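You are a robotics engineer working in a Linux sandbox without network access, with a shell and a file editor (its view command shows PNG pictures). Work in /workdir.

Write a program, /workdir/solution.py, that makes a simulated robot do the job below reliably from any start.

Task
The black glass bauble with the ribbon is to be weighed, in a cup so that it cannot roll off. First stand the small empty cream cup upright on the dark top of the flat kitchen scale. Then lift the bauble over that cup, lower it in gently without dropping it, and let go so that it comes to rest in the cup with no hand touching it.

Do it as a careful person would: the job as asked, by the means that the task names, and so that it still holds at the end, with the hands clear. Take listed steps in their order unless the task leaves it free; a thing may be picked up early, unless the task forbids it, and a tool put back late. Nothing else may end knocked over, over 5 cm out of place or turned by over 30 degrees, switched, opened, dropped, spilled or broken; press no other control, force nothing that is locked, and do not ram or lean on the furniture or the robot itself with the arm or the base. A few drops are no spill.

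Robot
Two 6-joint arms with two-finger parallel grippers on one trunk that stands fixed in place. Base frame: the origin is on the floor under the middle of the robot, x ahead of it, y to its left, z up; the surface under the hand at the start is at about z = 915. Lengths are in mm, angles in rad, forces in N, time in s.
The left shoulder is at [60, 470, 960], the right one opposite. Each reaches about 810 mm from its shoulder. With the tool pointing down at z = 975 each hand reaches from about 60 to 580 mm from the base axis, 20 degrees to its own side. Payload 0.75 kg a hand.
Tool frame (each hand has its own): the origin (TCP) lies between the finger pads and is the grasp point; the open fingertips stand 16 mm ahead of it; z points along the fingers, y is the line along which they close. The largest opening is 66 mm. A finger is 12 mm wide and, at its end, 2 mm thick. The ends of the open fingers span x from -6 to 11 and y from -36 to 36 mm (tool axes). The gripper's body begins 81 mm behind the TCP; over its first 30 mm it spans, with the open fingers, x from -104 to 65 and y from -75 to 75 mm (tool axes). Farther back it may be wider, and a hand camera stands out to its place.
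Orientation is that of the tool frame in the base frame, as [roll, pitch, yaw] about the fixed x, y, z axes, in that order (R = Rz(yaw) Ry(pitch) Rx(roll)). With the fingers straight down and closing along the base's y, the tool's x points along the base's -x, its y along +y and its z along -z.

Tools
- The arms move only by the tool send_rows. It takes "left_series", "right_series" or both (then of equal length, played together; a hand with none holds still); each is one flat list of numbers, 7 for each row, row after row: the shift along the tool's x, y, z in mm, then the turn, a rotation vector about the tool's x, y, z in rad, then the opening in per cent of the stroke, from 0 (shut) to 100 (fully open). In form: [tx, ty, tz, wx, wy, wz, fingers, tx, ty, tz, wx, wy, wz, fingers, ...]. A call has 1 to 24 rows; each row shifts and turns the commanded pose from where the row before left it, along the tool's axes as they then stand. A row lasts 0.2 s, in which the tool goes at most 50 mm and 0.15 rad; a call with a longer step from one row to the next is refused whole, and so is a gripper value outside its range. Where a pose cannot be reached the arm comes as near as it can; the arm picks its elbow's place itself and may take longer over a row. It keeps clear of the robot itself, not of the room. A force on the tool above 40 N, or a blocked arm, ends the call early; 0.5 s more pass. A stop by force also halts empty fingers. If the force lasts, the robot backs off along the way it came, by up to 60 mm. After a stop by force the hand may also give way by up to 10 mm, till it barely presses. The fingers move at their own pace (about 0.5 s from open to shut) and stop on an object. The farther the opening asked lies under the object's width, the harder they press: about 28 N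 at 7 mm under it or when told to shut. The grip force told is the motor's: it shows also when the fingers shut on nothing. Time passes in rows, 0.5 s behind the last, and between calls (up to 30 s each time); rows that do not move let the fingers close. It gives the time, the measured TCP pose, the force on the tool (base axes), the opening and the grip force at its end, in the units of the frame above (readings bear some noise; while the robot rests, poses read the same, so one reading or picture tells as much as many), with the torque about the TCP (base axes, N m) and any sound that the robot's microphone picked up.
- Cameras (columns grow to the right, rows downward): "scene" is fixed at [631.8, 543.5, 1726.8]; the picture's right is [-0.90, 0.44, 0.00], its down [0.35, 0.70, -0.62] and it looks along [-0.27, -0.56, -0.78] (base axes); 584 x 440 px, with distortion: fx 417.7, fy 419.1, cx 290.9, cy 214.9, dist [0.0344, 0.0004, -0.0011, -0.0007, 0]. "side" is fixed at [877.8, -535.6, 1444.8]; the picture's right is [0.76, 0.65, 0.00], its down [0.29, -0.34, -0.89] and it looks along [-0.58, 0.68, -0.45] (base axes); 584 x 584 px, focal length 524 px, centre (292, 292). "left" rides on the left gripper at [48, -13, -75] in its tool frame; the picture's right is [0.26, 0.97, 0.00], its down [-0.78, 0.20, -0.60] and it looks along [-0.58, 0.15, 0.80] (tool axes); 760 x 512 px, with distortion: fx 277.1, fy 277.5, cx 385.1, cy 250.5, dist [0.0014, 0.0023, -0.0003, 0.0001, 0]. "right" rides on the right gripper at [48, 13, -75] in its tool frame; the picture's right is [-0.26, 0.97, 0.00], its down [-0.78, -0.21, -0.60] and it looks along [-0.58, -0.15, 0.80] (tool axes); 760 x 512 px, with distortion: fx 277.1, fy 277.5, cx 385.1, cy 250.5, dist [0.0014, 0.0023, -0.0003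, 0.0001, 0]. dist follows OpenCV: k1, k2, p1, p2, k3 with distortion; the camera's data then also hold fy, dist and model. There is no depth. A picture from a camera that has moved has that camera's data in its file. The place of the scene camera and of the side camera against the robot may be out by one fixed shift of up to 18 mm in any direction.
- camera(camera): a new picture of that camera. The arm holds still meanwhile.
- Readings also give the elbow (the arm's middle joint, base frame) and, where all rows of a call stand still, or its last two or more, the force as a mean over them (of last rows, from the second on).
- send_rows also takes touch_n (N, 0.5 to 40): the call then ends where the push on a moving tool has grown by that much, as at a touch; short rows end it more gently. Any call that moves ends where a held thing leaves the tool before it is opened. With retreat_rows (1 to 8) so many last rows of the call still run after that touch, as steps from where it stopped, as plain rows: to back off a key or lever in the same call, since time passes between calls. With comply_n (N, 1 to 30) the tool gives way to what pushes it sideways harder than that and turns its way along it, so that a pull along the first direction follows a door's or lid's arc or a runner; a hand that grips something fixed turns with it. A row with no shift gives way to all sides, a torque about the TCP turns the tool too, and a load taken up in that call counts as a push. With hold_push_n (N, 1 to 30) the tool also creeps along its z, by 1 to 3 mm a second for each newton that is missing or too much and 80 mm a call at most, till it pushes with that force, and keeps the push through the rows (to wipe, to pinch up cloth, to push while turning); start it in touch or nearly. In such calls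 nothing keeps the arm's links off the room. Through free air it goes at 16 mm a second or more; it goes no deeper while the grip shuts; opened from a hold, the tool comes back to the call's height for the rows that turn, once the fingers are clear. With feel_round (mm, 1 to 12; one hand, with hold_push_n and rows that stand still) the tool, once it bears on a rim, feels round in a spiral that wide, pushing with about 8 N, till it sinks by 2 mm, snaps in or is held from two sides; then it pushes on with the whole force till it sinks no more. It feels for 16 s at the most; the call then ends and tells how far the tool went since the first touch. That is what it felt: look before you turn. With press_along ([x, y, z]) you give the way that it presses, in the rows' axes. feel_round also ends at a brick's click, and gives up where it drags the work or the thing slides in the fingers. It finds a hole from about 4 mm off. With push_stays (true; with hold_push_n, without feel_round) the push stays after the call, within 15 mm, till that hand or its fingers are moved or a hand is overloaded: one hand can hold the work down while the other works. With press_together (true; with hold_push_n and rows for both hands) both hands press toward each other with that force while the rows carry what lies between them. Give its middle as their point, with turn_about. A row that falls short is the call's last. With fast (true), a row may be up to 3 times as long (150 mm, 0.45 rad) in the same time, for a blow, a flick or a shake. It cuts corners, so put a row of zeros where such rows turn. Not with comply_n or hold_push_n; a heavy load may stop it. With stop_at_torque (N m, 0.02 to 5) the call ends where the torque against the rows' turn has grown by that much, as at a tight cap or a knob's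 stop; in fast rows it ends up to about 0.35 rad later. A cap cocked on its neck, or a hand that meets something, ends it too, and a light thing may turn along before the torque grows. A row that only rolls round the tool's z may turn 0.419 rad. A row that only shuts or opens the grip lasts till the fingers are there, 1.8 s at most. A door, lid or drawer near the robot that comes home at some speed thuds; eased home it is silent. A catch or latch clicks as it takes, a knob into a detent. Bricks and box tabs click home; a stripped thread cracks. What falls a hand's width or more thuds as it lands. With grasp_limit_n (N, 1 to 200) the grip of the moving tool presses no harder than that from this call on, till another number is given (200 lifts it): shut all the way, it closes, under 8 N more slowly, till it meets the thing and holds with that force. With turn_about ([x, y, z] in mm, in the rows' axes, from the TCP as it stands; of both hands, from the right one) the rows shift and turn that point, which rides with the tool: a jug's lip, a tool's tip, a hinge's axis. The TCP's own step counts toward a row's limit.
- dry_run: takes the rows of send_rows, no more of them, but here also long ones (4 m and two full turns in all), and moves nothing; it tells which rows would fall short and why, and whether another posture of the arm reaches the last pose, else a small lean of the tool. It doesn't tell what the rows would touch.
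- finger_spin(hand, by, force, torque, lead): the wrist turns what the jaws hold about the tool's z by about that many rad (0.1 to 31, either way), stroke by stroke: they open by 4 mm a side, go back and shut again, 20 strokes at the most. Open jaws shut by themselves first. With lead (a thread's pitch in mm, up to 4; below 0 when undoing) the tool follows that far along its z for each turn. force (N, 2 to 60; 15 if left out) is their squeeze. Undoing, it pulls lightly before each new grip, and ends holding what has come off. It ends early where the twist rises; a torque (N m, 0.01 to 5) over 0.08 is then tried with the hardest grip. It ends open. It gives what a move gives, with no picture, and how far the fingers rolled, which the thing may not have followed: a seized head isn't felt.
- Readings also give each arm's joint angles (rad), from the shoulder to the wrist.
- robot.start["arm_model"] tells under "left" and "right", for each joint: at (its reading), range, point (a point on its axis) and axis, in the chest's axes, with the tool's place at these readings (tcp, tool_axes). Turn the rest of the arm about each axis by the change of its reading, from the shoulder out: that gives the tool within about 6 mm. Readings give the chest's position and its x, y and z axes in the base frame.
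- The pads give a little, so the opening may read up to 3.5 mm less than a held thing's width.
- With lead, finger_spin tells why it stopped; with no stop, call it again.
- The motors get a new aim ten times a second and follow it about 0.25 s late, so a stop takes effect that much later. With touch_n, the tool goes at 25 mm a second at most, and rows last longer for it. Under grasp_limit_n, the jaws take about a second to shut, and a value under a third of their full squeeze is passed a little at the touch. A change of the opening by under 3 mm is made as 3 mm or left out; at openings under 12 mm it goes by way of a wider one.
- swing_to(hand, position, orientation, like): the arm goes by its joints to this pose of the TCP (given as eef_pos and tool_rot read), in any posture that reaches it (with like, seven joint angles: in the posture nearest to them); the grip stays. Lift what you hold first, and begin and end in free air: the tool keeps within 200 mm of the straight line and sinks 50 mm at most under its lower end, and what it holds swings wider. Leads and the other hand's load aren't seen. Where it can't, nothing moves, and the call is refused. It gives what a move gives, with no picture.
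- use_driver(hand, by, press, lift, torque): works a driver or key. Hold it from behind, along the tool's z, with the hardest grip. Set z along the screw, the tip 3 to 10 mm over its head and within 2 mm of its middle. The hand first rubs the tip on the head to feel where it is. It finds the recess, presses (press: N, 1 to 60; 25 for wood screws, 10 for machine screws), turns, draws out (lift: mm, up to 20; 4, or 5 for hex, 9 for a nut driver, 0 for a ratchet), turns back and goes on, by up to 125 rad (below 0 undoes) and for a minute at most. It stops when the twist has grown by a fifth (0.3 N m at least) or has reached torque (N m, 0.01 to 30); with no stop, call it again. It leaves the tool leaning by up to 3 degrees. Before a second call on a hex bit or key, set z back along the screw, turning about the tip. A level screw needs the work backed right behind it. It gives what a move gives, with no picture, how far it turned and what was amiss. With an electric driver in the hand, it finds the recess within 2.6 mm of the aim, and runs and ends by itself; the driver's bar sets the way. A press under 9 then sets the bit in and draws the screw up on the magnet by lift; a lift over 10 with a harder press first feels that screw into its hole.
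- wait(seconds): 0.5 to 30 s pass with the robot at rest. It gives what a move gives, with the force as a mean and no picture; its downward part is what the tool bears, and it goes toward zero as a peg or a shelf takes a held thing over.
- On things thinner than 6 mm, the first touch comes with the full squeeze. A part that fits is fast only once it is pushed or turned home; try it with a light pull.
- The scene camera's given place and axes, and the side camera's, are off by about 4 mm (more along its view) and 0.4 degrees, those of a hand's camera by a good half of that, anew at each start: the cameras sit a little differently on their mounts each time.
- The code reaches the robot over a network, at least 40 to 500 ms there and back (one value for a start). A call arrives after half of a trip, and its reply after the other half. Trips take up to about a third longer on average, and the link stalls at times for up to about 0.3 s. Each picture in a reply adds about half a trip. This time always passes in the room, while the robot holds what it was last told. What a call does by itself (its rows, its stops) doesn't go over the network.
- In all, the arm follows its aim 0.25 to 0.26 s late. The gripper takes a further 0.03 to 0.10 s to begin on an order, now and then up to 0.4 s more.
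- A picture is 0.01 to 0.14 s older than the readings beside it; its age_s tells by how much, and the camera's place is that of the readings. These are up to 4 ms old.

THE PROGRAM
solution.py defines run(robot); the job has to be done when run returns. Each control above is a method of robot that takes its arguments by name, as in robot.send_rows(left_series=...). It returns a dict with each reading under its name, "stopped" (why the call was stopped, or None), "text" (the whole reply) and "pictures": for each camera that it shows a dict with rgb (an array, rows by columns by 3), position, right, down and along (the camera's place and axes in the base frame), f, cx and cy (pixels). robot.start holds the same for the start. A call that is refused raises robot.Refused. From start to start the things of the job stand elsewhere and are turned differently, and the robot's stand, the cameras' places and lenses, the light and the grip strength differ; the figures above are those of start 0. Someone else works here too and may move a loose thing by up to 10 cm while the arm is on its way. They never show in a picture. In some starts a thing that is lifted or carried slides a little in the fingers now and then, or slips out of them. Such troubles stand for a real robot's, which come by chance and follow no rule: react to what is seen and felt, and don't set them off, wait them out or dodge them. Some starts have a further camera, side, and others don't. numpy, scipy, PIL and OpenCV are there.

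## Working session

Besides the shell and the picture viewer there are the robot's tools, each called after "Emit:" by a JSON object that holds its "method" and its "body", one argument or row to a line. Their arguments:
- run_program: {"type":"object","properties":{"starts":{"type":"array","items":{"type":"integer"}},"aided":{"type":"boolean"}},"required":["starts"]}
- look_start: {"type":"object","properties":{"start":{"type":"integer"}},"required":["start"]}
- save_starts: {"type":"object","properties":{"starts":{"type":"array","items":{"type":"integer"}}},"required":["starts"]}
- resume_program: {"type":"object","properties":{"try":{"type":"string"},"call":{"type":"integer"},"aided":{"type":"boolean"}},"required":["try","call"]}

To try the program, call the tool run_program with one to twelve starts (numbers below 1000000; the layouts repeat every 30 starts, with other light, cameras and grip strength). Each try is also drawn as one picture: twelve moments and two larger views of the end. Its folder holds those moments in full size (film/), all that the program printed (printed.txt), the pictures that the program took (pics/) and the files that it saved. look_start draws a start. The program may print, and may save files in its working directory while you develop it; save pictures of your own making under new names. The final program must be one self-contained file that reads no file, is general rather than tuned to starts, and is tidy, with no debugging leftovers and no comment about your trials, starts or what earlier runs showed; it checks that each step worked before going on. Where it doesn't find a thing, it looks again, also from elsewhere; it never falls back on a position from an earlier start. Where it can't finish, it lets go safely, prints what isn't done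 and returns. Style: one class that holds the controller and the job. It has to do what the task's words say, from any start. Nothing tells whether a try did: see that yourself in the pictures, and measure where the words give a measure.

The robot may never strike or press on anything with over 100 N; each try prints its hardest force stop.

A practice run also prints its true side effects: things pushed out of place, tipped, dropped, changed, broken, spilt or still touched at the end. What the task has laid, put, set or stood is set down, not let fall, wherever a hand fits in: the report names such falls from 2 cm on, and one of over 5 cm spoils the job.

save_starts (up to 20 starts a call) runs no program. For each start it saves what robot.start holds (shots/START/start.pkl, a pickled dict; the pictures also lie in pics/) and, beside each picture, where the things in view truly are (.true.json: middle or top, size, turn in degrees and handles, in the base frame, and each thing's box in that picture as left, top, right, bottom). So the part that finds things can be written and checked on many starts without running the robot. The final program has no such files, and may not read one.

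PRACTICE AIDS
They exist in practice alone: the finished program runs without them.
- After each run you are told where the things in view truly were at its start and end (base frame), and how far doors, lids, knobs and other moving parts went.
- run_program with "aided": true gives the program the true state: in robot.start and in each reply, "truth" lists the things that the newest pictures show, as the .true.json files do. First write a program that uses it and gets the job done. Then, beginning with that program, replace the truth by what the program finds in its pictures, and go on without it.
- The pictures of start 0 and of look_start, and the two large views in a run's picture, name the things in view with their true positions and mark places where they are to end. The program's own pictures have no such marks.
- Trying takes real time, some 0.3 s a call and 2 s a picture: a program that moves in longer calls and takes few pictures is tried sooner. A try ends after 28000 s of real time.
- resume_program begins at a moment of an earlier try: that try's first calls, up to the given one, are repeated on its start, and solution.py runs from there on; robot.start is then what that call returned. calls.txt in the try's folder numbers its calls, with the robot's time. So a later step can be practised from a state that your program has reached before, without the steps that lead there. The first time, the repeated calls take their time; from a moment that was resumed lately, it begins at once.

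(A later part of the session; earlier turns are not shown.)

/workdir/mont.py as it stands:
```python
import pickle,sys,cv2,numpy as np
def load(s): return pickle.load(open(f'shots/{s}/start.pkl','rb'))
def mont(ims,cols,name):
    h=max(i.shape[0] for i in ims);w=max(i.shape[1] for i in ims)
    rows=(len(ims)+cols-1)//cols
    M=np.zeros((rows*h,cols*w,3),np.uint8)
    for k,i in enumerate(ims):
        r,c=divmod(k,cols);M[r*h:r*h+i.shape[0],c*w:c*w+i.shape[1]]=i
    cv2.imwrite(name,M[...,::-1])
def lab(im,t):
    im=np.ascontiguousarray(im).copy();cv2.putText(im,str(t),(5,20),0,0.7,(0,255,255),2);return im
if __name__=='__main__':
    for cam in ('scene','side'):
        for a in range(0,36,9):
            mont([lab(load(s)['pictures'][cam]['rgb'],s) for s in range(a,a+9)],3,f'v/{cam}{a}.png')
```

Emit:
{"method": "run_program", "body": {
  "starts": [22,10,3,26],
  "aided": true
}}

```text
start 22: the program ran to its end; ended at 254 s after 149 calls; force stops 0; side effects: none; picture: runs/008_start22/film.png
truly, at the start (base frame, mm): tasting cup middle [534.0, -284.0, 948.0], turned -49.0 degrees; kitchen scale pan top [550.0, -106.0, 933.0], turned 180.0 degrees; glass bauble middle [430.0, 212.0, 1005.0], turned -48.0 degrees; kitchen scale middle [550.0, -88.0, 924.0], turned 180.0 degrees; kitchen scale tare button middle [495.0, -2.0, 934.0], slid to -0.0 (shut 0.0, open 2.0); film lid middle [576.0, -400.0, 973.0], its own corners [[550.0, -364.0, 972.0], [550.0, -436.0, 972.0], [610.0, -436.0, 972.0], [610.0, -364.0, 972.0]], 100% lying open; sponge middle [630.0, 490.0, 931.0]; rice cup middle [580.0, -400.0, 944.0], turned -90.0 degrees
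truly, at the end (base frame, mm): tasting cup middle [546.0, -103.0, 966.0], turned -40.0 degrees; kitchen scale pan top [550.0, -106.0, 933.0], turned 180.0 degrees; glass bauble middle [575.0, -82.0, 1011.0], turned -72.0 degrees; film lid middle [576.0, -400.0, 973.0], its own corners [[550.0, -364.0, 972.0], [550.0, -436.0, 972.0], [610.0, -436.0, 972.0], [610.0, -364.0, 972.0]], 100% lying open; rice cup middle [580.0, -400.0, 944.0], turned -90.0 degrees; cereal bowl middle [610.0, -590.0, 949.0], turned 180.0 degrees; sponge middle [630.0, 490.0, 931.0]
truly, parts that move: kitchen scale tare button slides from 0 (shut) to 2 (open) mm: -0 at the start, -0 to -0 on the way, -0 at the end; cutlery drawer slides from 0 (shut) to 410 (open) mm: 0 at the start, 0 to 0 on the way, 0 at the end; dial turns from 0 (shut) to 355 (open) degrees: 0 at the start, 0 to 0 on the way, 0 at the end
 t/r [54.  2.] F [ 2. -0. -9.] w 16.7 12.8
113 watch_held hold [63.79  0.44 32.   -0.91 -0.01 -0.41] foot [ 470.9 -165.8 1029.5] axis [0.19 0.14 0.97] q 0.68 true [ 488. -157. 1026.   14.]
113 find_again cup True [ 542.61 -102.29  933.      0.      0.      1.  ] [('scene', 0.69), ('side', 1.15), ('right', -1.02)]
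116 look r  tcp [ 541.8 -102.5 1093.7] lag [-3 -6  5  2  1] shift [ 0.4  6.9 -6.5] tw [-0.3  1.4 -2.9] t/r [61.  2.] F [-6. -6.  1.] w 16.7 12.5
116 watch_held hold [63.6  -0.04 32.07 -0.91 -0.01 -0.41] foot [ 538.8 -105.3 1022.6] axis [0.08 0.06 0.99] q 0.67 true [ 546. -103. 1022.    7.]
118 lower 40.7 touch False z 1060.2 lag -5
119 look r  tcp [ 547.4  -96.4 1053.4] lag [-1 -5  4  1 -1] shift [ 0.   6.9 -6.7] tw [-0.2  1.4 -3. ] t/r [58.  2.] F [-15.  -9.  -5.] w 16.7 12.6
119 watch_held hold [65.76 -0.42 39.28 -0.91 -0.01 -0.41] foot [544.9 -99.4 976.9] axis [0.13 0.1  0.99] q 0.50 true [553. -96. 980.  10.]
122 look r  tcp [ 543.1  -99.8 1061.3] lag [ -2  38 -17   8  -4] shift [-0.1  7.  -6.8] tw [-0.2  1.4 -3. ] t/r [58.  2.] F [16. 11. -0.] w 16.7 12.5
122 watch_held hold [62.87 -0.73 33.96 -0.91 -0.01 -0.41] foot [ 539.  -104.7  990.1] axis [0.13 0.1  0.99] q 0.64 true [ 549. -100.  988.   10.]
125 look r  tcp [ 544.7  -98.9 1054. ] lag [-2 -6  4  9 -3] shift [ 0.2  6.9 -6.5] tw [-0.2  1.4 -3. ] t/r [57.  2.] F [-14. -10.  -4.] w 16.7 13.0
125 watch_held hold [63.72  0.11 32.54 -0.91 -0.01 -0.41] foot [ 538.  -104.6  983. ] axis [0.14 0.11 0.98] q 0.67 true [551. -99. 981.  11.]
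127 lower 35.4 touch False z 1025.6 lag -7
128 look r  tcp [ 548.7  -95.3 1018.9] lag [-2 -7  2  4  3] shift [-0.5  7.4 -6.4] tw [-0.   1.4 -3. ] t/r [54.  2.] F [-6. -6.  2.] w 16.7 12.2
128 watch_held hold [63.72  0.11 32.54 -0.91 -0.01 -0.41] foot [ 538.9 -103.2  948.4] axis [0.18 0.14 0.97] q 0.29 true [556. -95. 945.  14.]
135 lower 18.3 touch True z 1011.9 lag -6
136 look r  tcp [ 550.5  -92.5 1005.2] lag [ 0 -6 -4  2 -1] shift [-0.7  7.1 -6.4] tw [-0.   1.4 -3. ] t/r [53.  2.] F [-7. -5.  2.] w 16.5 16.0
136 watch_held hold [63.72  0.11 32.54 -0.91 -0.01 -0.41] foot [ 539.8 -101.4  935. ] axis [0.19 0.15 0.97] q 0.08 true [558. -92. 931.  16.]
138 look r  tcp [ 550.5  -92.5 1004.1] lag [ 0 -4 -6  6 -1] shift [-0.6  7.1 -6.6] tw [-0.   1.4 -3. ] t/r [53.  2.] F [-8. -6.  1.] w 26.6 0.1
146 look r  tcp [ 457.1 -165.7 1105.5] lag [ 1 22 -3  1  2] shift [ 1.7  5.1 -7. ] tw [ 0.1  1.4 -2.9] t/r [54.  2.] F [12.  9.  2.] w 65.5 0.1
real 412 clock 252.6 calls 149

start 10: the program ran to its end; ended at 206 s after 125 calls; force stops 0; side effects: none; picture: runs/008_start10/film.png
truly, at the start (base frame, mm): tasting cup middle [585.0, -244.0, 948.0], turned -83.0 degrees; kitchen scale pan top [600.0, 10.0, 933.0], turned 180.0 degrees; glass bauble middle [538.0, 250.0, 1005.0], turned -176.0 degrees; kitchen scale tare button middle [545.0, 114.0, 934.0], slid to -0.0 (shut 0.0, open 2.0); kitchen scale middle [600.0, 28.0, 924.0], turned 180.0 degrees; film lid middle [626.0, -550.0, 973.0], its own corners [[600.0, -514.0, 972.0], [600.0, -586.0, 972.0], [660.0, -586.0, 972.0], [660.0, -514.0, 972.0]], 100% lying open
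truly, at the end (base frame, mm): tasting cup middle [402.0, -81.0, 948.0], turned -48.0 degrees; kitchen scale pan top [600.0, 10.0, 933.0], turned 180.0 degrees; glass bauble middle [420.0, -113.0, 1002.0], turned 153.0 degrees; film lid middle [626.0, -550.0, 973.0], its own corners [[600.0, -514.0, 972.0], [600.0, -586.0, 972.0], [660.0, -586.0, 972.0], [660.0, -514.0, 972.0]], 100% lying open; rice cup middle [630.0, -550.0, 944.0], turned -90.0 degrees
truly, parts that move: kitchen scale tare button slides from 0 (shut) to 2 (open) mm: -0 at the start, -0 to -0 on the way, -0 at the end; linen drawer slides from 0 (shut) to 410 (open) mm: 0 at the start, 0 to 0 on the way, 0 at the end; dial turns from 0 (shut) to 355 (open) degrees: 0 at the start, 0 to 0 on the way, 0 at the end
] F [-8.  1.  2.] w 14.6 14.3
 84 watch_held hold [62.71  1.4  25.35 -0.92 -0.   -0.4 ] foot [550.4 262.3 914.8] axis [-0.01  0.01  1.  ] q 0.56 true [538. 249. 915.   0.]
 89 look l  tcp [ 550.   264.1 1016.6] lag [  0 -23  -1  20 -11] shift [ 2.9 15.4 12.4] tw [-0.2 -3.7 -2.6] t/r [67.  2.] F [-7.  3.  2.] w 14.6 14.2
 89 watch_held hold [65.19  6.9  44.2  -0.92 -0.   -0.4 ] foot [570.4 261.4 940.3] axis [-0.06  0.04  1.  ] q 0.47 true [535. 249. 947.   4.]
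 94 look l  tcp [ 350.9   -9.  1088.6] lag [ 2 10 -4 18  0] shift [-2.8  2.  11.4] tw [-0.3 -3.7 -2.6] t/r [48.  3.] F [-3.  6. -8.] w 14.6 14.0
 94 watch_held hold [61.6   1.71 26.32 -0.92 -0.   -0.4 ] foot [ 343.2    6.9 1023.9] axis [ 0.13 -0.22  0.97] q 0.65 true [ 344.  -23. 1015.   15.]
 94 find_again cup True [407.77 -69.05 915.     0.     0.     1.  ] [('scene', 0.84), ('side', 0.85), ('left', -0.54)]
 98 look l  tcp [ 411.   -76.7 1071.2] lag [ -1 -11 -23  23   0] shift [-3.2  3.3 11.6] tw [-0.3 -3.7 -2.6] t/r [55.  3.] F [ 1. -3.  4.] w 14.6 14.2
 98 watch_held hold [61.76  1.63 25.94 -0.92 -0.   -0.4 ] foot [ 407.1  -67.9 1004.9] axis [ 0.06 -0.11  0.99] q 0.67 true [403. -87. 999.   8.]
100 lower 40.7 touch False z 1018.5 lag -15
104 look l  tcp [ 416.   -82.9 1027.8] lag [  0 -12 -19  19   2] shift [-2.7  2.9 10.3] tw [-0.4 -3.8 -2.6] t/r [52.  3.] F [ 2. -3.  6.] w 14.6 14.0
104 watch_held hold [61.85  1.65 26.26 -0.92 -0.   -0.4 ] foot [410.4 -71.1 961.9] axis [ 0.09 -0.15  0.98] q 0.64 true [408. -94. 956.  11.]
106 lower 32.8 touch False z 983.4 lag -14
107 look l  tcp [418.6 -83.6 993.4] lag [  0 -14 -12  21   3] shift [-0.7  2.8  9.5] tw [-0.2 -3.6 -2.6] t/r [49.  3.] F [-4.  5.  2.] w 14.6 13.6
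107 watch_held hold [61.85  1.65 26.26 -0.92 -0.   -0.4 ] foot [411.  -68.6 928.3] axis [ 0.12 -0.2   0.97] q 0.22 true [410. -96. 921.  14.]
112 lower 15.3 touch True z 975.3 lag -14
113 look l  tcp [418.4 -83.9 985.2] lag [  0 -14 -13  18   1] shift [-1.2  3.1  9.9] tw [-0.4 -3.6 -2.7] t/r [48.  3.] F [-3.  6.  2.] w 14.6 14.1
113 watch_held hold [61.85  1.65 26.26 -0.92 -0.   -0.4 ] foot [410.2 -68.5 920.3] axis [ 0.13 -0.21  0.97] q 0.11 true [411. -97. 913.  15.]
115 look l  tcp [418.7 -84.5 982.6] lag [  0 -13 -11  25   3] shift [-0.6  1.5  8.9] tw [-0.3 -3.7 -2.6] t/r [48.  3.] F [-1.  1.  4.] w 27.6 0.1
122 look l  tcp [ 359.9    9.8 1095.8] lag [  3  21 -18  16  -1] shift [-2.6  2.9 11.7] tw [-0.3 -3.7 -2.6] t/r [49.  3.] F [  9. -13.   0.] w 65.5 0.1
real 453 clock 204.9 calls 125

start 3: the program ran to its end; ended at 186 s after 111 calls; force stops 0; side effects: none; picture: runs/008_start3/film.png
truly, at the start (base frame, mm): tasting cup middle [404.0, -33.0, 948.0], turned 7.0 degrees; kitchen scale pan top [600.0, 135.0, 933.0], turned 180.0 degrees; glass bauble middle [460.0, 404.0, 1005.0], turned 155.0 degrees; kitchen scale tare button middle [545.0, 239.0, 934.0], slid to -0.0 (shut 0.0, open 2.0); film lid middle [626.0, -450.0, 973.0], its own corners [[600.0, -414.0, 972.0], [600.0, -486.0, 972.0], [660.0, -486.0, 972.0], [660.0, -414.0, 972.0]], 100% lying open; rice cup middle [630.0, -450.0, 944.0], turned -90.0 degrees; kitchen scale middle [600.0, 153.0, 924.0], turned 180.0 degrees
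truly, at the end (base frame, mm): tasting cup middle [600.0, 130.0, 966.0], turned 15.0 degrees; kitchen scale pan top [600.0, 135.0, 933.0], turned -180.0 degrees; glass bauble middle [631.0, 112.0, 1020.0], turned 126.0 degrees; film lid middle [626.0, -450.0, 973.0], its own corners [[600.0, -414.0, 972.0], [600.0, -486.0, 972.0], [660.0, -486.0, 972.0], [660.0, -414.0, 972.0]], 100% lying open; rice cup middle [630.0, -450.0, 944.0], turned -90.0 degrees; kitchen scale tare button middle [545.0, 239.0, 934.0], slid to -0.0 (shut 0.0, open 2.0)
truly, parts that move: kitchen scale tare button slides from 0 (shut) to 2 (open) mm: -0 at the start, -0 to -0 on the way, -0 at the end; linen drawer slides from 0 (shut) to 410 (open) mm: 0 at the start, 0 to 0 on the way, 0 at the end
] tw [-2.7  0.6 -5.4] t/r [67.  5.] F [-7.  0.  3.] w 16.6 13.0
 67 watch_held hold [57.38 -1.03 28.44 -0.91  0.   -0.41] foot [461.4 403.2 915.7] axis [ 0. -0.  1.] q 0.58 true [461. 408. 914.   3.]
 71 look l  tcp [ 457.5  406.4 1011.4] lag [ -1 -15   3   6 -11] shift [ 2.  16.1 -1.6] tw [-2.7  0.6 -5.4] t/r [71.  5.] F [-5.  1.  3.] w 16.6 13.0
 71 watch_held hold [58.82 -0.8  30.14 -0.91  0.   -0.41] foot [466.2 404.4 945.9] axis [-0.08  0.01  1.  ] q 0.51 true [457. 409. 945.   6.]
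 76 look l  tcp [ 531.1  164.9 1084.2] lag [ 0 25 14 -6 -2] shift [3.2 6.4 0.7] tw [ 0.9  0.3 -5.4] t/r [52.  3.] F [  2.   0. -10.] w 16.6 12.6
 76 watch_held hold [57.24 -0.9  28.9  -0.91  0.   -0.41] foot [ 518.3  169.3 1021.5] axis [ 0.23 -0.1   0.97] q 0.57 true [ 538.  166. 1014.   15.]
 76 find_again cup True [599.19 127.17 933.     0.     0.     1.  ] [('scene', 0.59), ('side', 1.2), ('left', -0.62)]
 80 look l  tcp [ 601.9  129.  1086.2] lag [ -4  -6 -10  10  -6] shift [5.6 9.7 0.2] tw [ 0.4  0.3 -5.4] t/r [60.  6.] F [ 0. -2.  4.] w 16.6 13.0
 80 watch_held hold [58.63 -1.22 30.83 -0.91  0.   -0.41] foot [ 599.   129.8 1020. ] axis [ 0.09 -0.06  0.99] q 0.45 true [ 604.  131. 1019.    7.]
 82 lower 37.8 touch False z 1047.6 lag -8
 84 look l  tcp [ 604.8  125.6 1048.3] lag [ 2 -5  9  0 -4] shift [5.3 9.  0.3] tw [ 0.5  0.3 -5.5] t/r [56.  6.] F [-16.  11.  -5.] w 16.6 13.0
 84 watch_held hold [58.58 -0.83 31.23 -0.91  0.   -0.41] foot [598.4 129.1 982.4] axis [ 0.15 -0.1   0.98] q 0.49 true [609. 127. 979.  10.]
 86 lower 33.9 touch False z 1013.0 lag -5
 87 look l  tcp [ 608.3  121.7 1013.3] lag [-1 -5  1  7 -2] shift [5.6 9.3 0.6] tw [ 0.6  0.2 -5.5] t/r [53.  6.] F [-12.   7.  -1.] w 16.6 13.0
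 87 watch_held hold [58.58 -0.83 31.23 -0.91  0.   -0.41] foot [598.9 127.1 947.8] axis [ 0.2  -0.13  0.97] q 0.25 true [614. 122. 944.  13.]
 94 lower 17.5 touch True z 999.7 lag -3
 95 look l  tcp [ 610.8  119.9 1000.2] lag [ -1  -3 -10   8  -1] shift [5.5 8.9 0.6] tw [ 0.6  0.2 -5.5] t/r [52.  6.] F [-1.  0.  4.] w 16.6 12.8
 95 watch_held hold [58.58 -0.83 31.23 -0.91  0.   -0.41] foot [600.4 125.7 934.9] axis [ 0.21 -0.14  0.97] q 0.12 true [618. 119. 930.  17.]
 97 look l  tcp [611.  120.4 999.1] lag [ 0 -3 -9  7  3] shift [5.4 9.  0.4] tw [ 0.7  0.2 -5.5] t/r [52.  6.] F [-6.  4.  2.] w 26.7 0.0
108 look l  tcp [ 513.   180.  1092.3] lag [ 0 22 -8  6 -4] shift [2.8 6.2 0.2] tw [ 0.9  0.2 -5.4] t/r [52.  6.] F [13. -8.  1.] w 65.8 0.0
real 308 clock 184.9 calls 111

start 26: the program ran to its end; ended at 155 s after 121 calls; force stops 0; side effects: none; picture: runs/008_start26/film.png
truly, at the start (base frame, mm): tasting cup middle [480.0, -330.0, 948.0], turned -126.0 degrees; kitchen scale pan top [596.0, -168.0, 933.0], turned 180.0 degrees; glass bauble middle [459.0, 158.0, 1005.0], turned -8.0 degrees; kitchen scale tare button middle [541.0, -64.0, 934.0], slid to -0.0 (shut 0.0, open 2.0); kitchen scale middle [596.0, -150.0, 924.0], turned 180.0 degrees; sponge middle [630.0, 290.0, 931.0]
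truly, at the end (base frame, mm): tasting cup middle [601.0, -165.0, 966.0], turned -122.0 degrees; kitchen scale pan top [596.0, -168.0, 933.0], turned 180.0 degrees; glass bauble middle [633.0, -148.0, 1018.0], turned -39.0 degrees; film lid middle [576.0, -600.0, 973.0], its own corners [[550.0, -564.0, 972.0], [550.0, -636.0, 972.0], [610.0, -636.0, 972.0], [610.0, -564.0, 972.0]], 100% lying open; rice cup middle [580.0, -600.0, 944.0], turned -90.0 degrees; sponge middle [630.0, 290.0, 931.0]
truly, parts that move: kitchen scale tare button slides from 0 (shut) to 2 (open) mm: -0 at the start, -0 to -0 on the way, -0 at the end; dial turns from 0 (shut) to 355 (open) degrees: 0 at the start, 0 to 0 on the way, 0 at the end
5.5
 84 watch_held hold [62.38 -0.22 28.7  -0.94 -0.   -0.35] foot [459.5 167.5 914.3] axis [-0.01 -0.01  1.  ] q 0.65 true [458. 158. 915.   0.]
 86 look r  tcp [ 455.8  160.4 1010. ] lag [-1 51 -9  7 -5] shift [  7.1   1.7 -12.1] tw [-0.6  2.4  3.1] t/r [75. -4.] F [13. 28. -1.] w 16.9 15.4
 86 watch_held hold [64.78 -4.11 41.29 -0.94 -0.   -0.35] foot [470.2 175.  935.9] axis [-0.03 -0.04  1.  ] q 0.49 true [457. 156. 942.   2.]
 91 look r  tcp [ 511.4 -199.7 1112.6] lag [ 2 26 13 -2  1] shift [  5.5   3.3 -10.1] tw [-0.7  2.4  3.1] t/r [55. -3.] F [ 1.  0. -9.] w 16.9 15.3
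 91 watch_held hold [62.28 -0.67 28.05 -0.94 -0.   -0.35] foot [ 498.7 -208.1 1046. ] axis [0.25 0.15 0.96] q 0.66 true [ 518. -203. 1040.   17.]
 91 find_again cup True [ 599.58 -158.2   933.      0.      0.      1.  ] [('scene', 0.9), ('side', 1.28), ('right', -0.39)]
 94 look r  tcp [ 598.6 -155.9 1089.2] lag [ 3 -6 13  5  4] shift [  5.9   3.7 -10.3] tw [-0.6  2.4  3.2] t/r [62. -3.] F [-14.  -7.  -4.] w 16.9 15.4
 94 watch_held hold [62.32 -0.68 27.64 -0.94 -0.   -0.35] foot [ 592.1 -160.2 1021.5] axis [0.16 0.08 0.98] q 0.66 true [ 604. -161. 1018.   11.]
 96 lower 38.0 touch False z 1060.2 lag -4
100 look r  tcp [ 604.4 -152.4 1048.4] lag [ 3 39  8  4  1] shift [  5.4   3.8 -10.4] tw [-0.6  2.4  3.2] t/r [58. -3.] F [  1.   0. -10.] w 16.9 15.6
100 watch_held hold [62.14 -0.77 28.83 -0.94 -0.   -0.35] foot [ 595.1 -158.6  980.8] axis [0.21 0.12 0.97] q 0.64 true [ 611. -157.  976.   15.]
102 lower 31.1 touch False z 1027.9 lag -7
103 look r  tcp [ 609.4 -152.3 1019. ] lag [ 0 -7  4  7  0] shift [ 5.4  3.4 -9.8] tw [-0.6  2.4  3.1] t/r [55. -4.] F [-6. -4.  2.] w 16.9 15.8
103 watch_held hold [ 30.79 -17.58 113.13  -0.94  -0.    -0.35] foot [ 680.4 -131.2  926.4] axis [0.25 0.14 0.96] q 0.55 true [ 616. -157.  946.   17.]
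103 lower -6.9 touch False z 1027.9 lag -7
104 look r  tcp [ 609.1 -152.8 1018.5] lag [ 0 -7  4  7  0] shift [ 5.4  2.9 -9.8] tw [-0.5  2.4  3.1] t/r [55. -4.] F [-6. -4.  2.] w 16.9 15.8
104 watch_held hold [ 29.2  -17.41 115.74  -0.94  -0.    -0.35] foot [ 682.6 -130.   925.6] axis [0.25 0.14 0.96] q 0.59 true [ 616. -157.  945.   17.]
106 look r  tcp [ 609.4 -152.4 1017.7] lag [ 0 -4  5  2  4] shift [  5.4   2.7 -10.1] tw [-0.6  2.4  3.1] t/r [55. -3.] F [-11.  -6.   1.] w 27.8 0.0
118 look r  tcp [ 504.2 -211.6 1105.5] lag [ 3 24 -2  8  0] shift [  5.6   3.1 -10.4] tw [-0.6  2.4  3.1] t/r [55. -3.] F [ 7.  6. -3.] w 65.8 0.0
real 260 clock 154.8 calls 121
```

```bash
cd /workdir; cut -c1-230 runs/008_start10/printed.txt | head -75
```

```text
  0 calibrate [(array([-0.27, -2.65,  2.83]), array([-0.25,  4.11, -0.11])), (array([1.77, 3.09, 3.56]), array([-1.73, -2.04,  0.1 ]))] ['scene', 'side', 'left', 'right']
  0 search scale r inf True [611.46  40.07 915.     0.01   1.     0.  ]
  0 search cup r inf True [ 594.41 -233.35  915.      0.      0.      1.  ]
  0 search bauble r inf True [550.23 263.24 915.     0.     0.     1.  ]
  0 find_again cup True [ 594.37 -233.38  915.      0.      0.      1.  ] [('scene', 1.1), ('side', 1.11), ('left', -1.75), ('right', -1.75)]
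  0 plan cup right hold [ 29.51 -36.7   54.57  -0.42  -0.    -0.91] tilt 25 spot [405. -75. 915.]
  6 look r  tcp [ 533.2 -214.3 1111.3] lag [ 0  6 -3  9 -7] shift [10.2 11.7 -0.6] tw [ 3.8  0.8 -4. ] t/r [29.  5.] F [4. 2. 8.] w 43.9 0.1
  6 watch cup [ 594.89 -234.86  915.  ] q 0.98 true [ 585. -244.  915.    0.]
  8 look r  tcp [ 564.2 -204.9 1028. ] lag [ 2  4 -5  9 -6] shift [10.  12.5 -1.2] tw [ 3.6  0.3 -4.7] t/r [26. 12.] F [3. 1. 7.] w 43.9 0.0
  8 watch cup [ 595.04 -235.83  915.  ] q 0.78 true [ 585. -244.  915.    0.]
 16 look r  tcp [ 591.  -198.4  976.7] lag [ 0 34 11  3 -8] shift [10.5 13.1 -3.3] tw [ 3.3  0.2 -5.3] t/r [26. 12.] F [-6. -2. -7.] w 43.9 0.0
 16 watch cup [ 595.04 -235.83  915.  ] q 0.78 true [ 585. -244.  915.    0.]
 18 look r UNPLACED tcp [ 591.3 -198.9  978.5] lag [ 0 33  6  7 -7] shift [10.5 13.1 -3.3] tw [ 3.3  0.2 -5.3] t/r [26. 12.] F [-6. -3. -1.] w 5.3 27.5
 18 watch_held hold [ 34.55 -36.09  52.25  -0.43  -0.01  -0.9 ] foot [ 595.4 -236.3  916.8] axis [-0. -0.  1.] q 0.78 true [ 594. -243.  914.    2.]
 21 look r  tcp [ 589.4 -199.5 1008.3] lag [ 0 53  5  7 -6] shift [ 9.9 13.5 -3.2] tw [ 3.3 -0.  -5. ] t/r [29. 12.] F [ 3.  1. -9.] w 5.0 26.6
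 21 watch_held hold [ 34.55 -36.09  52.25  -0.43  -0.01  -0.9 ] foot [ 596.2 -235.1  945.8] axis [-0.05 -0.03  1.  ] q 0.78 true [ 594. -243.  941.    5.]
 23 look r  tcp [ 320.5 -124.1 1011.7] lag [ 0 26 -1 12 -2] shift [10.1  6.9 -3.8] tw [ 2.6 -0.3 -5.6] t/r [27. 10.] F [7. 8. 4.] w 5.0 26.8
 23 watch_held hold [ 34.55 -36.09  52.25  -0.43  -0.01  -0.9 ] foot [ 343.2 -153.9  950. ] axis [-0.02 -0.02  1.  ] q 0.78 true [ 342. -155.  947.    3.]
 30 look r  tcp [ 383.1  -38.9 1004.2] lag [-1 46 15  4 -5] shift [ 9.4 12.1 -5.2] tw [ 3.1  0.7 -5.5] t/r [29. 10.] F [ 4.  5. -6.] w 5.0 27.4
 30 watch_held hold [ 34.55 -36.09  52.25  -0.43  -0.01  -0.9 ] foot [406.3 -68.6 942.5] axis [-0.03 -0.02  1.  ] q 0.78 true [403. -73. 939.   5.]
 32 look r  tcp [ 381.8  -44.2 1001.5] lag [ 3 47 -3 15 -8] shift [ 9.1 12.5 -5.4] tw [ 3.1  0.6 -5.6] t/r [29. 10.] F [12. 17.  2.] w 5.0 27.3
 32 watch_held hold [ 34.55 -36.09  52.25  -0.43  -0.01  -0.9 ] foot [405.2 -73.5 939.6] axis [-0.03 -0.03  1.  ] q 0.78 true [402. -78. 936.   5.]
 33 lower 14.5 touch False z 987.5 lag 1
 34 look r  tcp [383.1 -46.1 981.6] lag [ 1  1 13  0 -3] shift [ 9.2 10.9 -4.9] tw [ 2.8  0.1 -5.7] t/r [27. 10.] F [ 0. -0.  4.] w 5.0 27.1
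 34 watch_held hold [ 34.55 -36.09  52.25  -0.43  -0.01  -0.9 ] foot [405.5 -76.6 920. ] axis [-0.02 -0.01  1.  ] q 0.78 true [403. -80. 917.   3.]
 38 lower 13.9 touch True z 982.5 lag 3
 39 look r  tcp [382.8 -45.  978. ] lag [ 1  3 11  0 -6] shift [ 9.1 11.2 -4.9] tw [ 2.9  0.2 -5.6] t/r [27. 10.] F [-7. -7. -2.] w 5.0 27.1
 39 watch_held hold [ 34.55 -36.09  52.25  -0.43  -0.01  -0.9 ] foot [404.9 -75.7 916.4] axis [-0.01 -0.01  1.  ] q 0.78 true [403. -79. 914.   3.]
 41 look r  tcp [383.  -45.9 976.8] lag [ 0  4 12  2 -9] shift [ 8.7 11.3 -5.5] tw [ 3.1  0.5 -5.8] t/r [27. 10.] F [-1. -0.  3.] w 30.5 0.1
 51 look r  tcp [ 344.  -100.9 1102.3] lag [ 1 32 15  2 -4] shift [11.5  9.1 -3. ] tw [ 3.8  0.4 -4.2] t/r [26. 10.] F [ 1.  1. -8.] w 65.5 0.0
 51 find_again cup True [410.52 -71.56 915.     0.     0.     1.  ] [('scene', 0.74), ('side', 0.98), ('right', 0.93)]
 51 plan cup left hold [49.43 36.7  39.28 -0.77 -0.   -0.64] tilt 50 spot None
 56 look l  tcp [ 323.9   17.5 1097.6] lag [  0 -16   1   4   3] shift [-3.3  2.5 11.5] tw [-0.5 -3.7 -2.7] t/r [50.  6.] F [ 1. -3.  7.] w 43.9 0.0
 56 watch cup [411.55 -72.25 915.  ] q 1.06 true [402. -81. 915.   0.]
 58 look l  tcp [ 359.2  -55.5 1008. ] lag [ -1 -13  11   9   3] shift [-2.5  0.7  9.4] tw [-0.4 -3.7 -2.7] t/r [45.  2.] F [-9. 16. -3.] w 43.9 0.0
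 58 watch raised: the cup is not where it was
 59 look l  tcp [ 359.1  -54.9 1008.6] lag [ -1 -13  11   9   3] shift [-2.7  1.5  9.7] tw [-0.3 -3.7 -2.6] t/r [45.  2.] F [-9. 16. -3.] w 43.9 0.0
 67 look l  tcp [ 306.2   38.9 1125.3] lag [ 1 18 -2  3  0] shift [-3.6  2.4 11.9] tw [-0.3 -3.8 -2.6] t/r [47.  2.] F [  8. -11.   1.] w 66.0 0.0
the cup is not where it was
 67 find_again cup True [411.15 -71.03 915.     0.     0.     1.  ] [('scene', 0.75), ('side', 0.98), ('left', 1.23)]
 67 plan raised: the cup or its goal is out of reach
the cup or its goal is out of reach
 67 find_again cup True [411.15 -71.03 915.     0.     0.     1.  ] [('scene', 0.75), ('side', 0.98), ('left', 1.23)]
 67 plan raised: the cup or its goal is out of reach
the cup or its goal is out of reach
 67 find_again cup True [411.15 -71.03 915.     0.     0.     1.  ] [('scene', 0.75), ('side', 0.98), ('left', 1.23)]
 67 find_again bauble True [549.   263.82 915.     0.     0.     1.  ] [('scene', 1.04), ('side', 1.12), ('left', -1.67)]
 67 plan bauble left hold [57.99  0.   29.59 -0.91 -0.   -0.41] tilt 66 spot None
 69 look l  tcp [ 428.2  329.4 1060.2] lag [ -4 -27 -19  37  -7] shift [ 2.6 16.1 13.1] tw [-0.4 -3.8 -3.1] t/r [64.  2.] F [ 0. -0.  7.] w 66.0 0.1
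 69 watch bauble [558.87 258.22 915.  ] q 0.91 true [538. 250. 915.   0.]
 71 look l  tcp [ 510.   275.7 1002.7] lag [  1 -29   8  30 -10] shift [ 3.5 10.6 11.2] tw [-0.9 -3.7 -2.2] t/r [63.  2.] F [-12.   7.   2.] w 66.0 0.0
 71 watch bauble [553.19 260.99 915.  ] q 0.98 true [538. 250. 915.   0.]
 77 look l  tcp [499.8 284.3 995.8] lag [ -4 -25  -6  15 -14] shift [ 4.4 11.3 10.8] tw [-0.9 -3.7 -2.7] t/r [61.  2.] F [-3. -1.  3.] w 66.0 0.1
 77 watch bauble [555.21 260.51 915.  ] q 0.96 true [538. 250. 915.   0.]
 80 look l  tcp [ 503.8  284.3 1003.8] lag [  1 -25   4  33 -11] shift [ 3.  11.1 11.5] tw [-1.  -3.6 -2.7] t/r [62.  2.] F [-11.   6.   1.] w 66.0 0.0
 80 watch bauble [552.1  260.99 915.  ] q 0.84 true [538. 250. 915.   0.]
 82 look l UNPLACED tcp [550.1 261.8 981.1] lag [ -2 -26   9  24  -7] shift [ 3.  11.1 11.5] tw [-1.  -3.6 -2.7] t/r [63.  2.] F [-13.   4.   3.] w 66.0 0.0
 82 watch bauble [552.88 262.53 916.64] q 0.76 true [538. 250. 915.   0.]
 84 look l UNPLACED tcp [551.4 261.  982.4] lag [ -3 -22   4  19 -10] shift [ 3.  11.1 11.5] tw [-1.  -3.6 -2.7] t/r [63.  2.] F [-8.  1.  2.] w 14.6 14.3
 84 watch_held hold [62.71  1.4  25.35 -0.92 -0.   -0.4 ] foot [550.4 262.3 914.8] axis [-0.01  0.01  1.  ] q 0.56 true [538. 249. 915.   0.]
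 89 look l  tcp [ 550.   264.1 1016.6] lag [  0 -23  -1  20 -11] shift [ 2.9 15.4 12.4] tw [-0.2 -3.7 -2.6] t/r [67.  2.] F [-7.  3.  2.] w 14.6 14.2
 89 watch_held hold [65.19  6.9  44.2  -0.92 -0.   -0.4 ] foot [570.4 261.4 940.3] axis [-0.06  0.04  1.  ] q 0.47 true [535. 249. 947.   4.]
 94 look l  tcp [ 350.9   -9.  1088.6] lag [ 2 10 -4 18  0] shift [-2.8  2.  11.4] tw [-0.3 -3.7 -2.6] t/r [48.  3.] F [-3.  6. -8.] w 14.6 14.0
 94 watch_held hold [61.6   1.71 26.32 -0.92 -0.   -0.4 ] foot [ 343.2    6.9 1023.9] axis [ 0.13 -0.22  0.97] q 0.65 true [ 344.  -23. 1015.   15.]
 94 find_again cup True [407.77 -69.05 915.     0.     0.     1.  ] [('scene', 0.84), ('side', 0.85), ('left', -0.54)]
 98 look l  tcp [ 411.   -76.7 1071.2] lag [ -1 -11 -23  23   0] shift [-3.2  3.3 11.6] tw [-0.3 -3.7 -2.6] t/r [55.  3.] F [ 1. -3.  4.] w 14.6 14.2
 98 watch_held hold [61.76  1.63 25.94 -0.92 -0.   -0.4 ] foot [ 407.1  -67.9 1004.9] axis [ 0.06 -0.11  0.99] q 0.67 true [403. -87. 999.   8.]
100 lower 40.7 touch False z 1018.5 lag -15
104 look l  tcp [ 416.   -82.9 1027.8] lag [  0 -12 -19  19   2] shift [-2.7  2.9 10.3] tw [-0.4 -3.8 -2.6] t/r [52.  3.] F [ 2. -3.  6.] w 14.6 14.0
104 watch_held hold [61.85  1.65 26.26 -0.92 -0.   -0.4 ] foot [410.4 -71.1 961.9] axis [ 0.09 -0.15  0.98] q 0.64 true [408. -94. 956.  11.]
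106 lower 32.8 touch False z 983.4 lag -14
107 look l  tcp [418.6 -83.6 993.4] lag [  0 -14 -12  21   3] shift [-0.7  2.8  9.5] tw [-0.2 -3.6 -2.6] t/r [49.  3.] F [-4.  5.  2.] w 14.6 13.6
107 watch_held hold [61.85  1.65 26.26 -0.92 -0.   -0.4 ] foot [411.  -68.6 928.3] axis [ 0.12 -0.2   0.97] q 0.22 true [410. -96. 921.  14.]
112 lower 15.3 touch True z 975.3 lag -14
113 look l  tcp [418.4 -83.9 985.2] lag [  0 -14 -13  18   1] shift [-1.2  3.1  9.9] tw [-0.4 -3.6 -2.7] t/r [48.  3.] F [-3.  6.  2.] w 14.6 14.1
```

```bash
cd /workdir && cut -c1-230 runs/008_start22/printed.txt | head -85
```

```text
  0 calibrate [(array([-3.99,  1.51,  0.67]), array([-2.54, -1.88,  2.6 ])), (array([ 4.84, -1.07, -4.72]), array([ 1.2 ,  1.09, -3.49]))] ['scene', 'side', 'left', 'right']
  0 search scale r inf True [547.64 -89.57 915.    -0.01   1.     0.  ]
  0 search cup r inf True [ 530.69 -282.73  915.      0.      0.      1.  ]
  0 search bauble r inf True [426.69 210.62 915.     0.     0.     1.  ]
  0 find_again cup True [ 530.69 -282.73  915.      0.      0.      1.  ] [('scene', 0.69), ('side', 1.04), ('left', -1.75), ('right', 1.09)]
  0 plan cup right hold [ 38.27 -36.7   49.51  -0.57  -0.    -0.82] tilt 35 spot None
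  3 look r  tcp [ 439.5 -276.2 1095.3] lag [ 1 19 -5  8  7] shift [ 2.7  2.4 -6.4] tw [ 1.3  1.3 -2.4] t/r [34.  4.] F [9. 6. 4.] w 44.1 0.0
  3 watch cup [ 531.31 -283.26  915.  ] q 0.99 true [ 534. -284.  915.    0.]
  7 look r  tcp [ 489.9 -258.9 1028.1] lag [  0 -12  13   1   1] shift [ 0.9  4.1 -5.6] tw [ 0.9  1.3 -2.8] t/r [37.  4.] F [-12.  -6.  -5.] w 44.1 0.1
  7 watch cup [ 531.43 -283.11  915.  ] q 1.00 true [ 534. -284.  915.    0.]
  9 look r  tcp [ 520.5 -246.6  972.6] lag [  3 -11  15   2   1] shift [ 3.2  4.7 -9. ] tw [ 0.6  0.9 -3.1] t/r [36.  4.] F [-12.  -5.   0.] w 44.1 0.1
  9 watch cup [ 531.43 -283.11  915.  ] q 1.00 true [ 534. -284.  915.    0.]
 14 look r  tcp [ 516.5 -247.8  977.8] lag [ 3 -8  3  1  2] shift [ 2.2  4.9 -6.5] tw [ 0.7  1.2 -3. ] t/r [36.  4.] F [-10.  -4.  -2.] w 44.1 0.1
 14 watch cup [ 531.43 -283.11  915.  ] q 1.00 true [ 534. -284.  915.    0.]
 16 look r UNPLACED tcp [ 517.1 -248.4  977.6] lag [ 1 -6  1  3  5] shift [ 2.2  4.9 -6.5] tw [ 0.7  1.2 -3. ] t/r [36.  4.] F [ 0. -0.  4.] w 4.6 33.2
 16 watch_held hold [ 36.24 -38.62  51.1   -0.56   0.    -0.83] foot [ 531.9 -283.8  914.8] axis [-0. -0.  1.] q 1.00 true [ 531. -285.  915.    1.]
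 19 look r  tcp [ 513.4 -250.2 1007.5] lag [ 1 35  0  8 10] shift [ 1.   4.9 -6. ] tw [ 0.7  1.3 -2.9] t/r [39.  4.] F [ 5.  3. -8.] w 4.4 32.7
 19 watch_held hold [ 36.24 -38.62  51.1   -0.56   0.    -0.83] foot [ 531.  -284.   944.6] axis [-0.05 -0.03  1.  ] q 1.00 true [ 530. -285.  941.    3.]
 23 look r  tcp [ 446.6 -140.1 1037.4] lag [-5 -4  4  5  1] shift [ 1.3  3.4 -6.5] tw [ 1.   1.3 -2.7] t/r [37.  4.] F [-8. -7. -3.] w 4.4 32.6
 23 watch_held hold [ 36.24 -38.62  51.1   -0.56   0.    -0.83] foot [ 470.9 -169.6  974.5] axis [-0.02 -0.02  1.  ] q 1.00 true [ 471. -171.  972.    2.]
 23 find_again scale True [547.21 -86.43 915.     0.01   1.     0.  ] [('scene', 1.06), ('side', 1.1), ('right', 0.09)]
 25 look r  tcp [ 520.9  -74.1 1018. ] lag [-2 -1  6  4  5] shift [ 0.8  3.5 -6.3] tw [ 1.1  1.3 -2.5] t/r [38.  5.] F [-16. -13.  -7.] w 4.4 32.9
 25 watch_held hold [ 36.24 -38.62  51.1   -0.56   0.    -0.83] foot [ 545.2 -103.5  955. ] axis [-0.02 -0.02  1.  ] q 0.09 true [ 546. -104.  952.    2.]
 26 lower 12.8 touch False z 1013.3 lag 2
 27 look r  tcp [ 521.8  -72.3 1006.9] lag [ 0  2 -2  3  4] shift [ 0.6  3.5 -6. ] tw [ 1.1  1.3 -2.5] t/r [37.  5.] F [-14. -13.  -5.] w 4.4 33.6
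 27 watch_held hold [ 36.24 -38.62  51.1   -0.56   0.    -0.83] foot [ 545.5 -102.5  944.1] axis [-0.01 -0.01  1.  ] q 0.09 true [ 546. -103.  942.    1.]
 34 lower 19.5 touch True z 1003.1 lag -1
 35 look r  tcp [522.5 -71.1 996.7] lag [ 0 -1 -6  8  5] shift [ 0.5  3.7 -6.3] tw [ 1.2  1.3 -2.5] t/r [36.  5.] F [-14. -11.  -4.] w 4.4 33.0
 35 watch_held hold [ 36.24 -38.62  51.1   -0.56   0.    -0.83] foot [ 545.2 -102.   933.9] axis [0. 0. 1.] q 0.09 true [ 547. -102.  933.    0.]
 37 look r  tcp [522.5 -70.8 996.5] lag [  0   0 -10  11   7] shift [ 0.3  3.9 -6.4] tw [ 1.2  1.3 -2.5] t/r [35.  5.] F [-8. -8. -1.] w 30.2 0.0
 46 look r  tcp [ 459.3 -130.8 1126.4] lag [-2 28 -5  2  2] shift [ 2.7  2.  -6.6] tw [ 1.3  1.2 -2.1] t/r [37.  4.] F [ 7.  6. -1.] w 65.9 0.1
 46 find_again cup True [ 542.85 -102.27  933.      0.      0.      1.  ] [('scene', 0.65), ('side', 1.15), ('right', 0.97)]
 46 find_again bauble True [426.06 218.19 915.     0.     0.     1.  ] [('scene', 1.28), ('side', 0.97), ('right', 1.1)]
 46 plan bauble left hold [57.99  0.   29.59 -0.91 -0.   -0.41] tilt 66 spot [455. 125. 915.]
 49 look l  tcp [ 306.6  287.7 1049.8] lag [-5 -9 -5  9  3] shift [-7.4 -3.4  2.9] tw [ 0.  -0.8  0.1] t/r [67.  1.] F [-2.  0.  7.] w 65.9 0.1
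 49 watch bauble [417.13 217.26 915.  ] q 1.08 true [430. 212. 915.   0.]
 52 look l  tcp [ 371.2  249.3 1001.9] lag [ 0 -6  9  0 11] shift [-8.  -4.6  2.1] tw [ 0.2 -0.8  0.1] t/r [65. -0.] F [-9.  4. -2.] w 65.9 0.1
 52 watch bauble [418.42 216.72 915.  ] q 0.55 true [430. 212. 915.   0.]
 56 look l  tcp [416.1 216.5 982. ] lag [ 5 -6  5 13  6] shift [-8.6 -5.6  2.3] tw [ 0.3 -0.8  0.1] t/r [65. -0.] F [-5.  5.  3.] w 65.9 0.2
 56 watch bauble [431.51 208.72 913.42] q 0.71 true [430. 212. 915.   0.]
 59 look l  tcp [430.1 209.1 981.9] lag [ 0 -7  7 11  9] shift [-8.7 -5.6  2.3] tw [ 0.3 -0.8  0. ] t/r [66. -0.] F [-9.  5. -1.] w 65.9 0.0
 59 watch bauble [432.55 210.2  912.14] q 0.72 true [430. 212. 915.   0.]
 61 look l  tcp [430.2 209.4 979. ] lag [ 3 -5 -4  2  8] shift [-8.7 -5.7  2.2] tw [ 0.3 -0.8  0. ] t/r [66. -0.] F [ 1. -1.  6.] w 65.9 0.0
 61 watch bauble [432.05 210.38 912.61] q 0.74 true [430. 212. 915.   0.]
 63 look l  tcp [430.  210.2 977.1] lag [ 2 -1  0 -2  9] shift [-8.8 -5.9  2.3] tw [ 0.3 -0.8 -0. ] t/r [66. -0.] F [-2.  1.  4.] w 14.8 12.8
 63 watch_held hold [58.77  0.18 26.41 -0.92 -0.   -0.4 ] foot [430.4 209.9 912.7] axis [ 0. -0.  1.] q 0.54 true [432. 215. 914.   3.]
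 67 look l  tcp [ 427.4  210.8 1009.8] lag [ 2 22 -1 11  7] shift [-9.7 -5.9  2.5] tw [ 0.3 -0.7  0. ] t/r [70. -0.] F [ 8. -6. -4.] w 14.8 12.7
 67 watch_held hold [60.75  4.43 38.3  -0.92 -0.   -0.4 ] foot [442.8 205.2 939.8] axis [-0.06  0.04  1.  ] q 0.46 true [428. 217. 945.   5.]
 69 look l  tcp [ 372.4  195.1 1022.6] lag [  6 -12  -3  17   5] shift [-9.  -5.2  2.2] tw [ 0.2 -0.7  0.1] t/r [67.  0.] F [ 1. -1.  6.] w 14.8 13.1
 69 watch_held hold [62.24  2.37 36.93 -0.92 -0.   -0.4 ] foot [382.2 190.5 951. ] axis [-0.02  0.    1.  ] q 0.42 true [374. 200. 959.   3.]
 73 look l  tcp [ 445.1  128.2 1013.7] lag [ 3 29  3 14 10] shift [-8.8 -5.5  1.5] tw [ 0.3 -0.8  0.1] t/r [69.  1.] F [ 3. -2. -7.] w 14.8 12.7
 73 watch_held hold [61.94  0.65 35.86 -0.92 -0.   -0.4 ] foot [455.2 121.2 943.2] axis [-0.05  0.03  1.  ] q 0.38 true [445. 134. 950.   4.]
 75 lower 16.7 touch False z 994.8 lag -3
 76 look l  tcp [446.  125.8 997. ] lag [ 2 -3  2  2  8] shift [-9.5 -5.6  2.2] tw [ 0.3 -0.8  0. ] t/r [67.  0.] F [-2.  0.  5.] w 14.8 13.0
 76 watch_held hold [61.91  1.28 35.64 -0.92 -0.   -0.4 ] foot [454.7 120.5 926.3] axis [-0.03  0.01  1.  ] q 0.38 true [447. 131. 933.   3.]
 81 lower 19.0 touch False z 974.9 lag -3
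 82 look l  tcp [448.1 125.5 977. ] lag [ 4 -3  2  2  7] shift [-8.9 -6.2  1.8] tw [ 0.1 -0.7  0. ] t/r [65.  0.] F [-3.  2.  5.] w 14.8 12.9
 82 watch_held hold [58.82  0.18 26.21 -0.92 -0.   -0.4 ] foot [448.6 125.9 912.6] axis [-0.   -0.01  1.  ] q 0.54 true [450. 130. 914.   2.]
 84 look l  tcp [448.2 125.9 976.4] lag [ 4 -2  2  3  6] shift [-8.8 -6.2  1.8] tw [ 0.2 -0.8  0. ] t/r [65.  0.] F [-1. -1.  2.] w 28.1 0.0
 91 look l  tcp [ 348.2  213.5 1047.3] lag [ 1 21 -2 -7  6] shift [-7.8 -3.7  2.5] tw [-0.  -0.7  0.1] t/r [67.  1.] F [-0. -0.  2.] w 65.9 0.1
 91 find_again bauble True [451.48 124.4  915.     0.     0.     1.  ] [('scene', 1.08), ('side', 1.09), ('left', 0.86)]
 91 plan bauble right hold [57.99  0.   29.59 -0.91 -0.   -0.41] tilt 66 spot None
 95 look r  tcp [ 367.2   15.6 1055.4] lag [ -2 -10 -10  14  -2] shift [-4.5  7.8 -6.8] tw [-0.8  1.5 -3. ] t/r [69.  3.] F [1. 0. 6.] w 65.9 0.1
 95 watch bauble [446.98 133.93 915.  ] q 1.41 true [448. 128. 915.   0.]
 97 look r  tcp [ 413.    87.9 1000.8] lag [-2 -9 11 -2 -3] shift [-5.1  8.2 -6.8] tw [-0.9  1.5 -3. ] t/r [67.  3.] F [ -9. -15.  -2.] w 65.9 0.0
 97 watch bauble [446.56 130.63 915.  ] q 1.24 true [448. 128. 915.   0.]
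103 look r  tcp [445.2 126.9 981.1] lag [ 0 39  4 12 -2] shift [-4.5  8.4 -7.1] tw [-0.8  1.5 -3. ] t/r [67.  3.] F [ 2.  2. -7.] w 65.9 0.0
103 watch bauble [445.92 130.86 914.19] q 0.91 true [448. 128. 915.   0.]
105 look r  tcp [445.1 128.2 985.9] lag [ 0 35  1  8 -1] shift [-4.6  8.4 -7. ] tw [-0.8  1.5 -2.9] t/r [68.  3.] F [ 3.  5. -0.] w 16.7 13.1
105 watch_held hold [63.8   0.47 31.96 -0.91 -0.01 -0.41] foot [446.8 131.8 914.7] axis [-0.   -0.01  1.  ] q 0.68 true [450. 126. 915.   2.]
108 look r  tcp [ 445.5  125.6 1016.5] lag [-2 42 -2 10 -1] shift [-4.4  8.5 -7.1] tw [-0.8  1.5 -2.9] t/r [70.  3.] F [ 8. 12. -5.] w 16.7 12.6
108 watch_held hold [64.07  0.54 31.36 -0.91 -0.01 -0.41] foot [448.7 131.1 945.5] axis [-0.03 -0.04  1.  ] q 0.70 true [450. 123. 945.   3.]
113 look r  tcp [ 481.7 -157.8 1099.6] lag [-2 28  7  0 -1] shift [ 1.2  5.6 -6.9] tw [ 0.2  1.4 -2.9] t/r [54.  2.] F [ 2. -0. -9.] w 16.7 12.8
113 watch_held hold [63.79  0.44 32.   -0.91 -0.01 -0.41] foot [ 470.9 -165.8 1029.5] axis [0.19 0.14 0.97] q 0.68 true [ 488. -157. 1026.   14.]
113 find_again cup True [ 542.61 -102.29  933.      0.      0.      1.  ] [('scene', 0.69), ('side', 1.15), ('right', -1.02)]
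116 look r  tcp [ 541.8 -102.5 1093.7] lag [-3 -6  5  2  1] shift [ 0.4  6.9 -6.5] tw [-0.3  1.4 -2.9] t/r [61.  2.] F [-6. -6.  1.] w 16.7 12.5
116 watch_held hold [63.6  -0.04 32.07 -0.91 -0.01 -0.41] foot [ 538.8 -105.3 1022.6] axis [0.08 0.06 0.99] q 0.67 true [ 546. -103. 1022.    7.]
118 lower 40.7 touch False z 1060.2 lag -5
119 look r  tcp [ 547.4  -96.4 1053.4] lag [-1 -5  4  1 -1] shift [ 0.   6.9 -6.7] tw [-0.2  1.4 -3. ] t/r [58.  2.] F [-15.  -9.  -5.] w 16.7 12.6
119 watch_held hold [65.76 -0.42 39.28 -0.91 -0.01 -0.41] foot [544.9 -99.4 976.9] axis [0.13 0.1  0.99] q 0.50 true [553. -96. 980.  10.]
122 look r  tcp [ 543.1  -99.8 1061.3] lag [ -2  38 -17   8  -4] shift [-0.1  7.  -6.8] tw [-0.2  1.4 -3. ] t/r [58.  2.] F [16. 11. -0.] w 16.7 12.5
122 watch_held hold [62.87 -0.73 33.96 -0.91 -0.01 -0.41] foot [ 539.  -104.7  990.1] axis [0.13 0.1  0.99] q 0.64 true [ 549. -100.  988.   10.]
125 look r  tcp [ 544.7  -98.9 1054. ] lag [-2 -6  4  9 -3] shift [ 0.2  6.9 -6.5] tw [-0.2  1.4 -3. ] t/r [57.  2.] F [-14. -10.  -4.] w 16.7 13.0
125 watch_held hold [63.72  0.11 32.54 -0.91 -0.01 -0.41] foot [ 538.  -104.6  983. ] axis [0.14 0.11 0.98] q 0.67 true [551. -99. 981.  11.]
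127 lower 35.4 touch False z 1025.6 lag -7
```

```bash
cd /workdir && OMP_NUM_THREADS=1 python rl.py 008_start10:8,16,21,56,58,82,84,89,94,98,104,107
```

```text
(no output)
```

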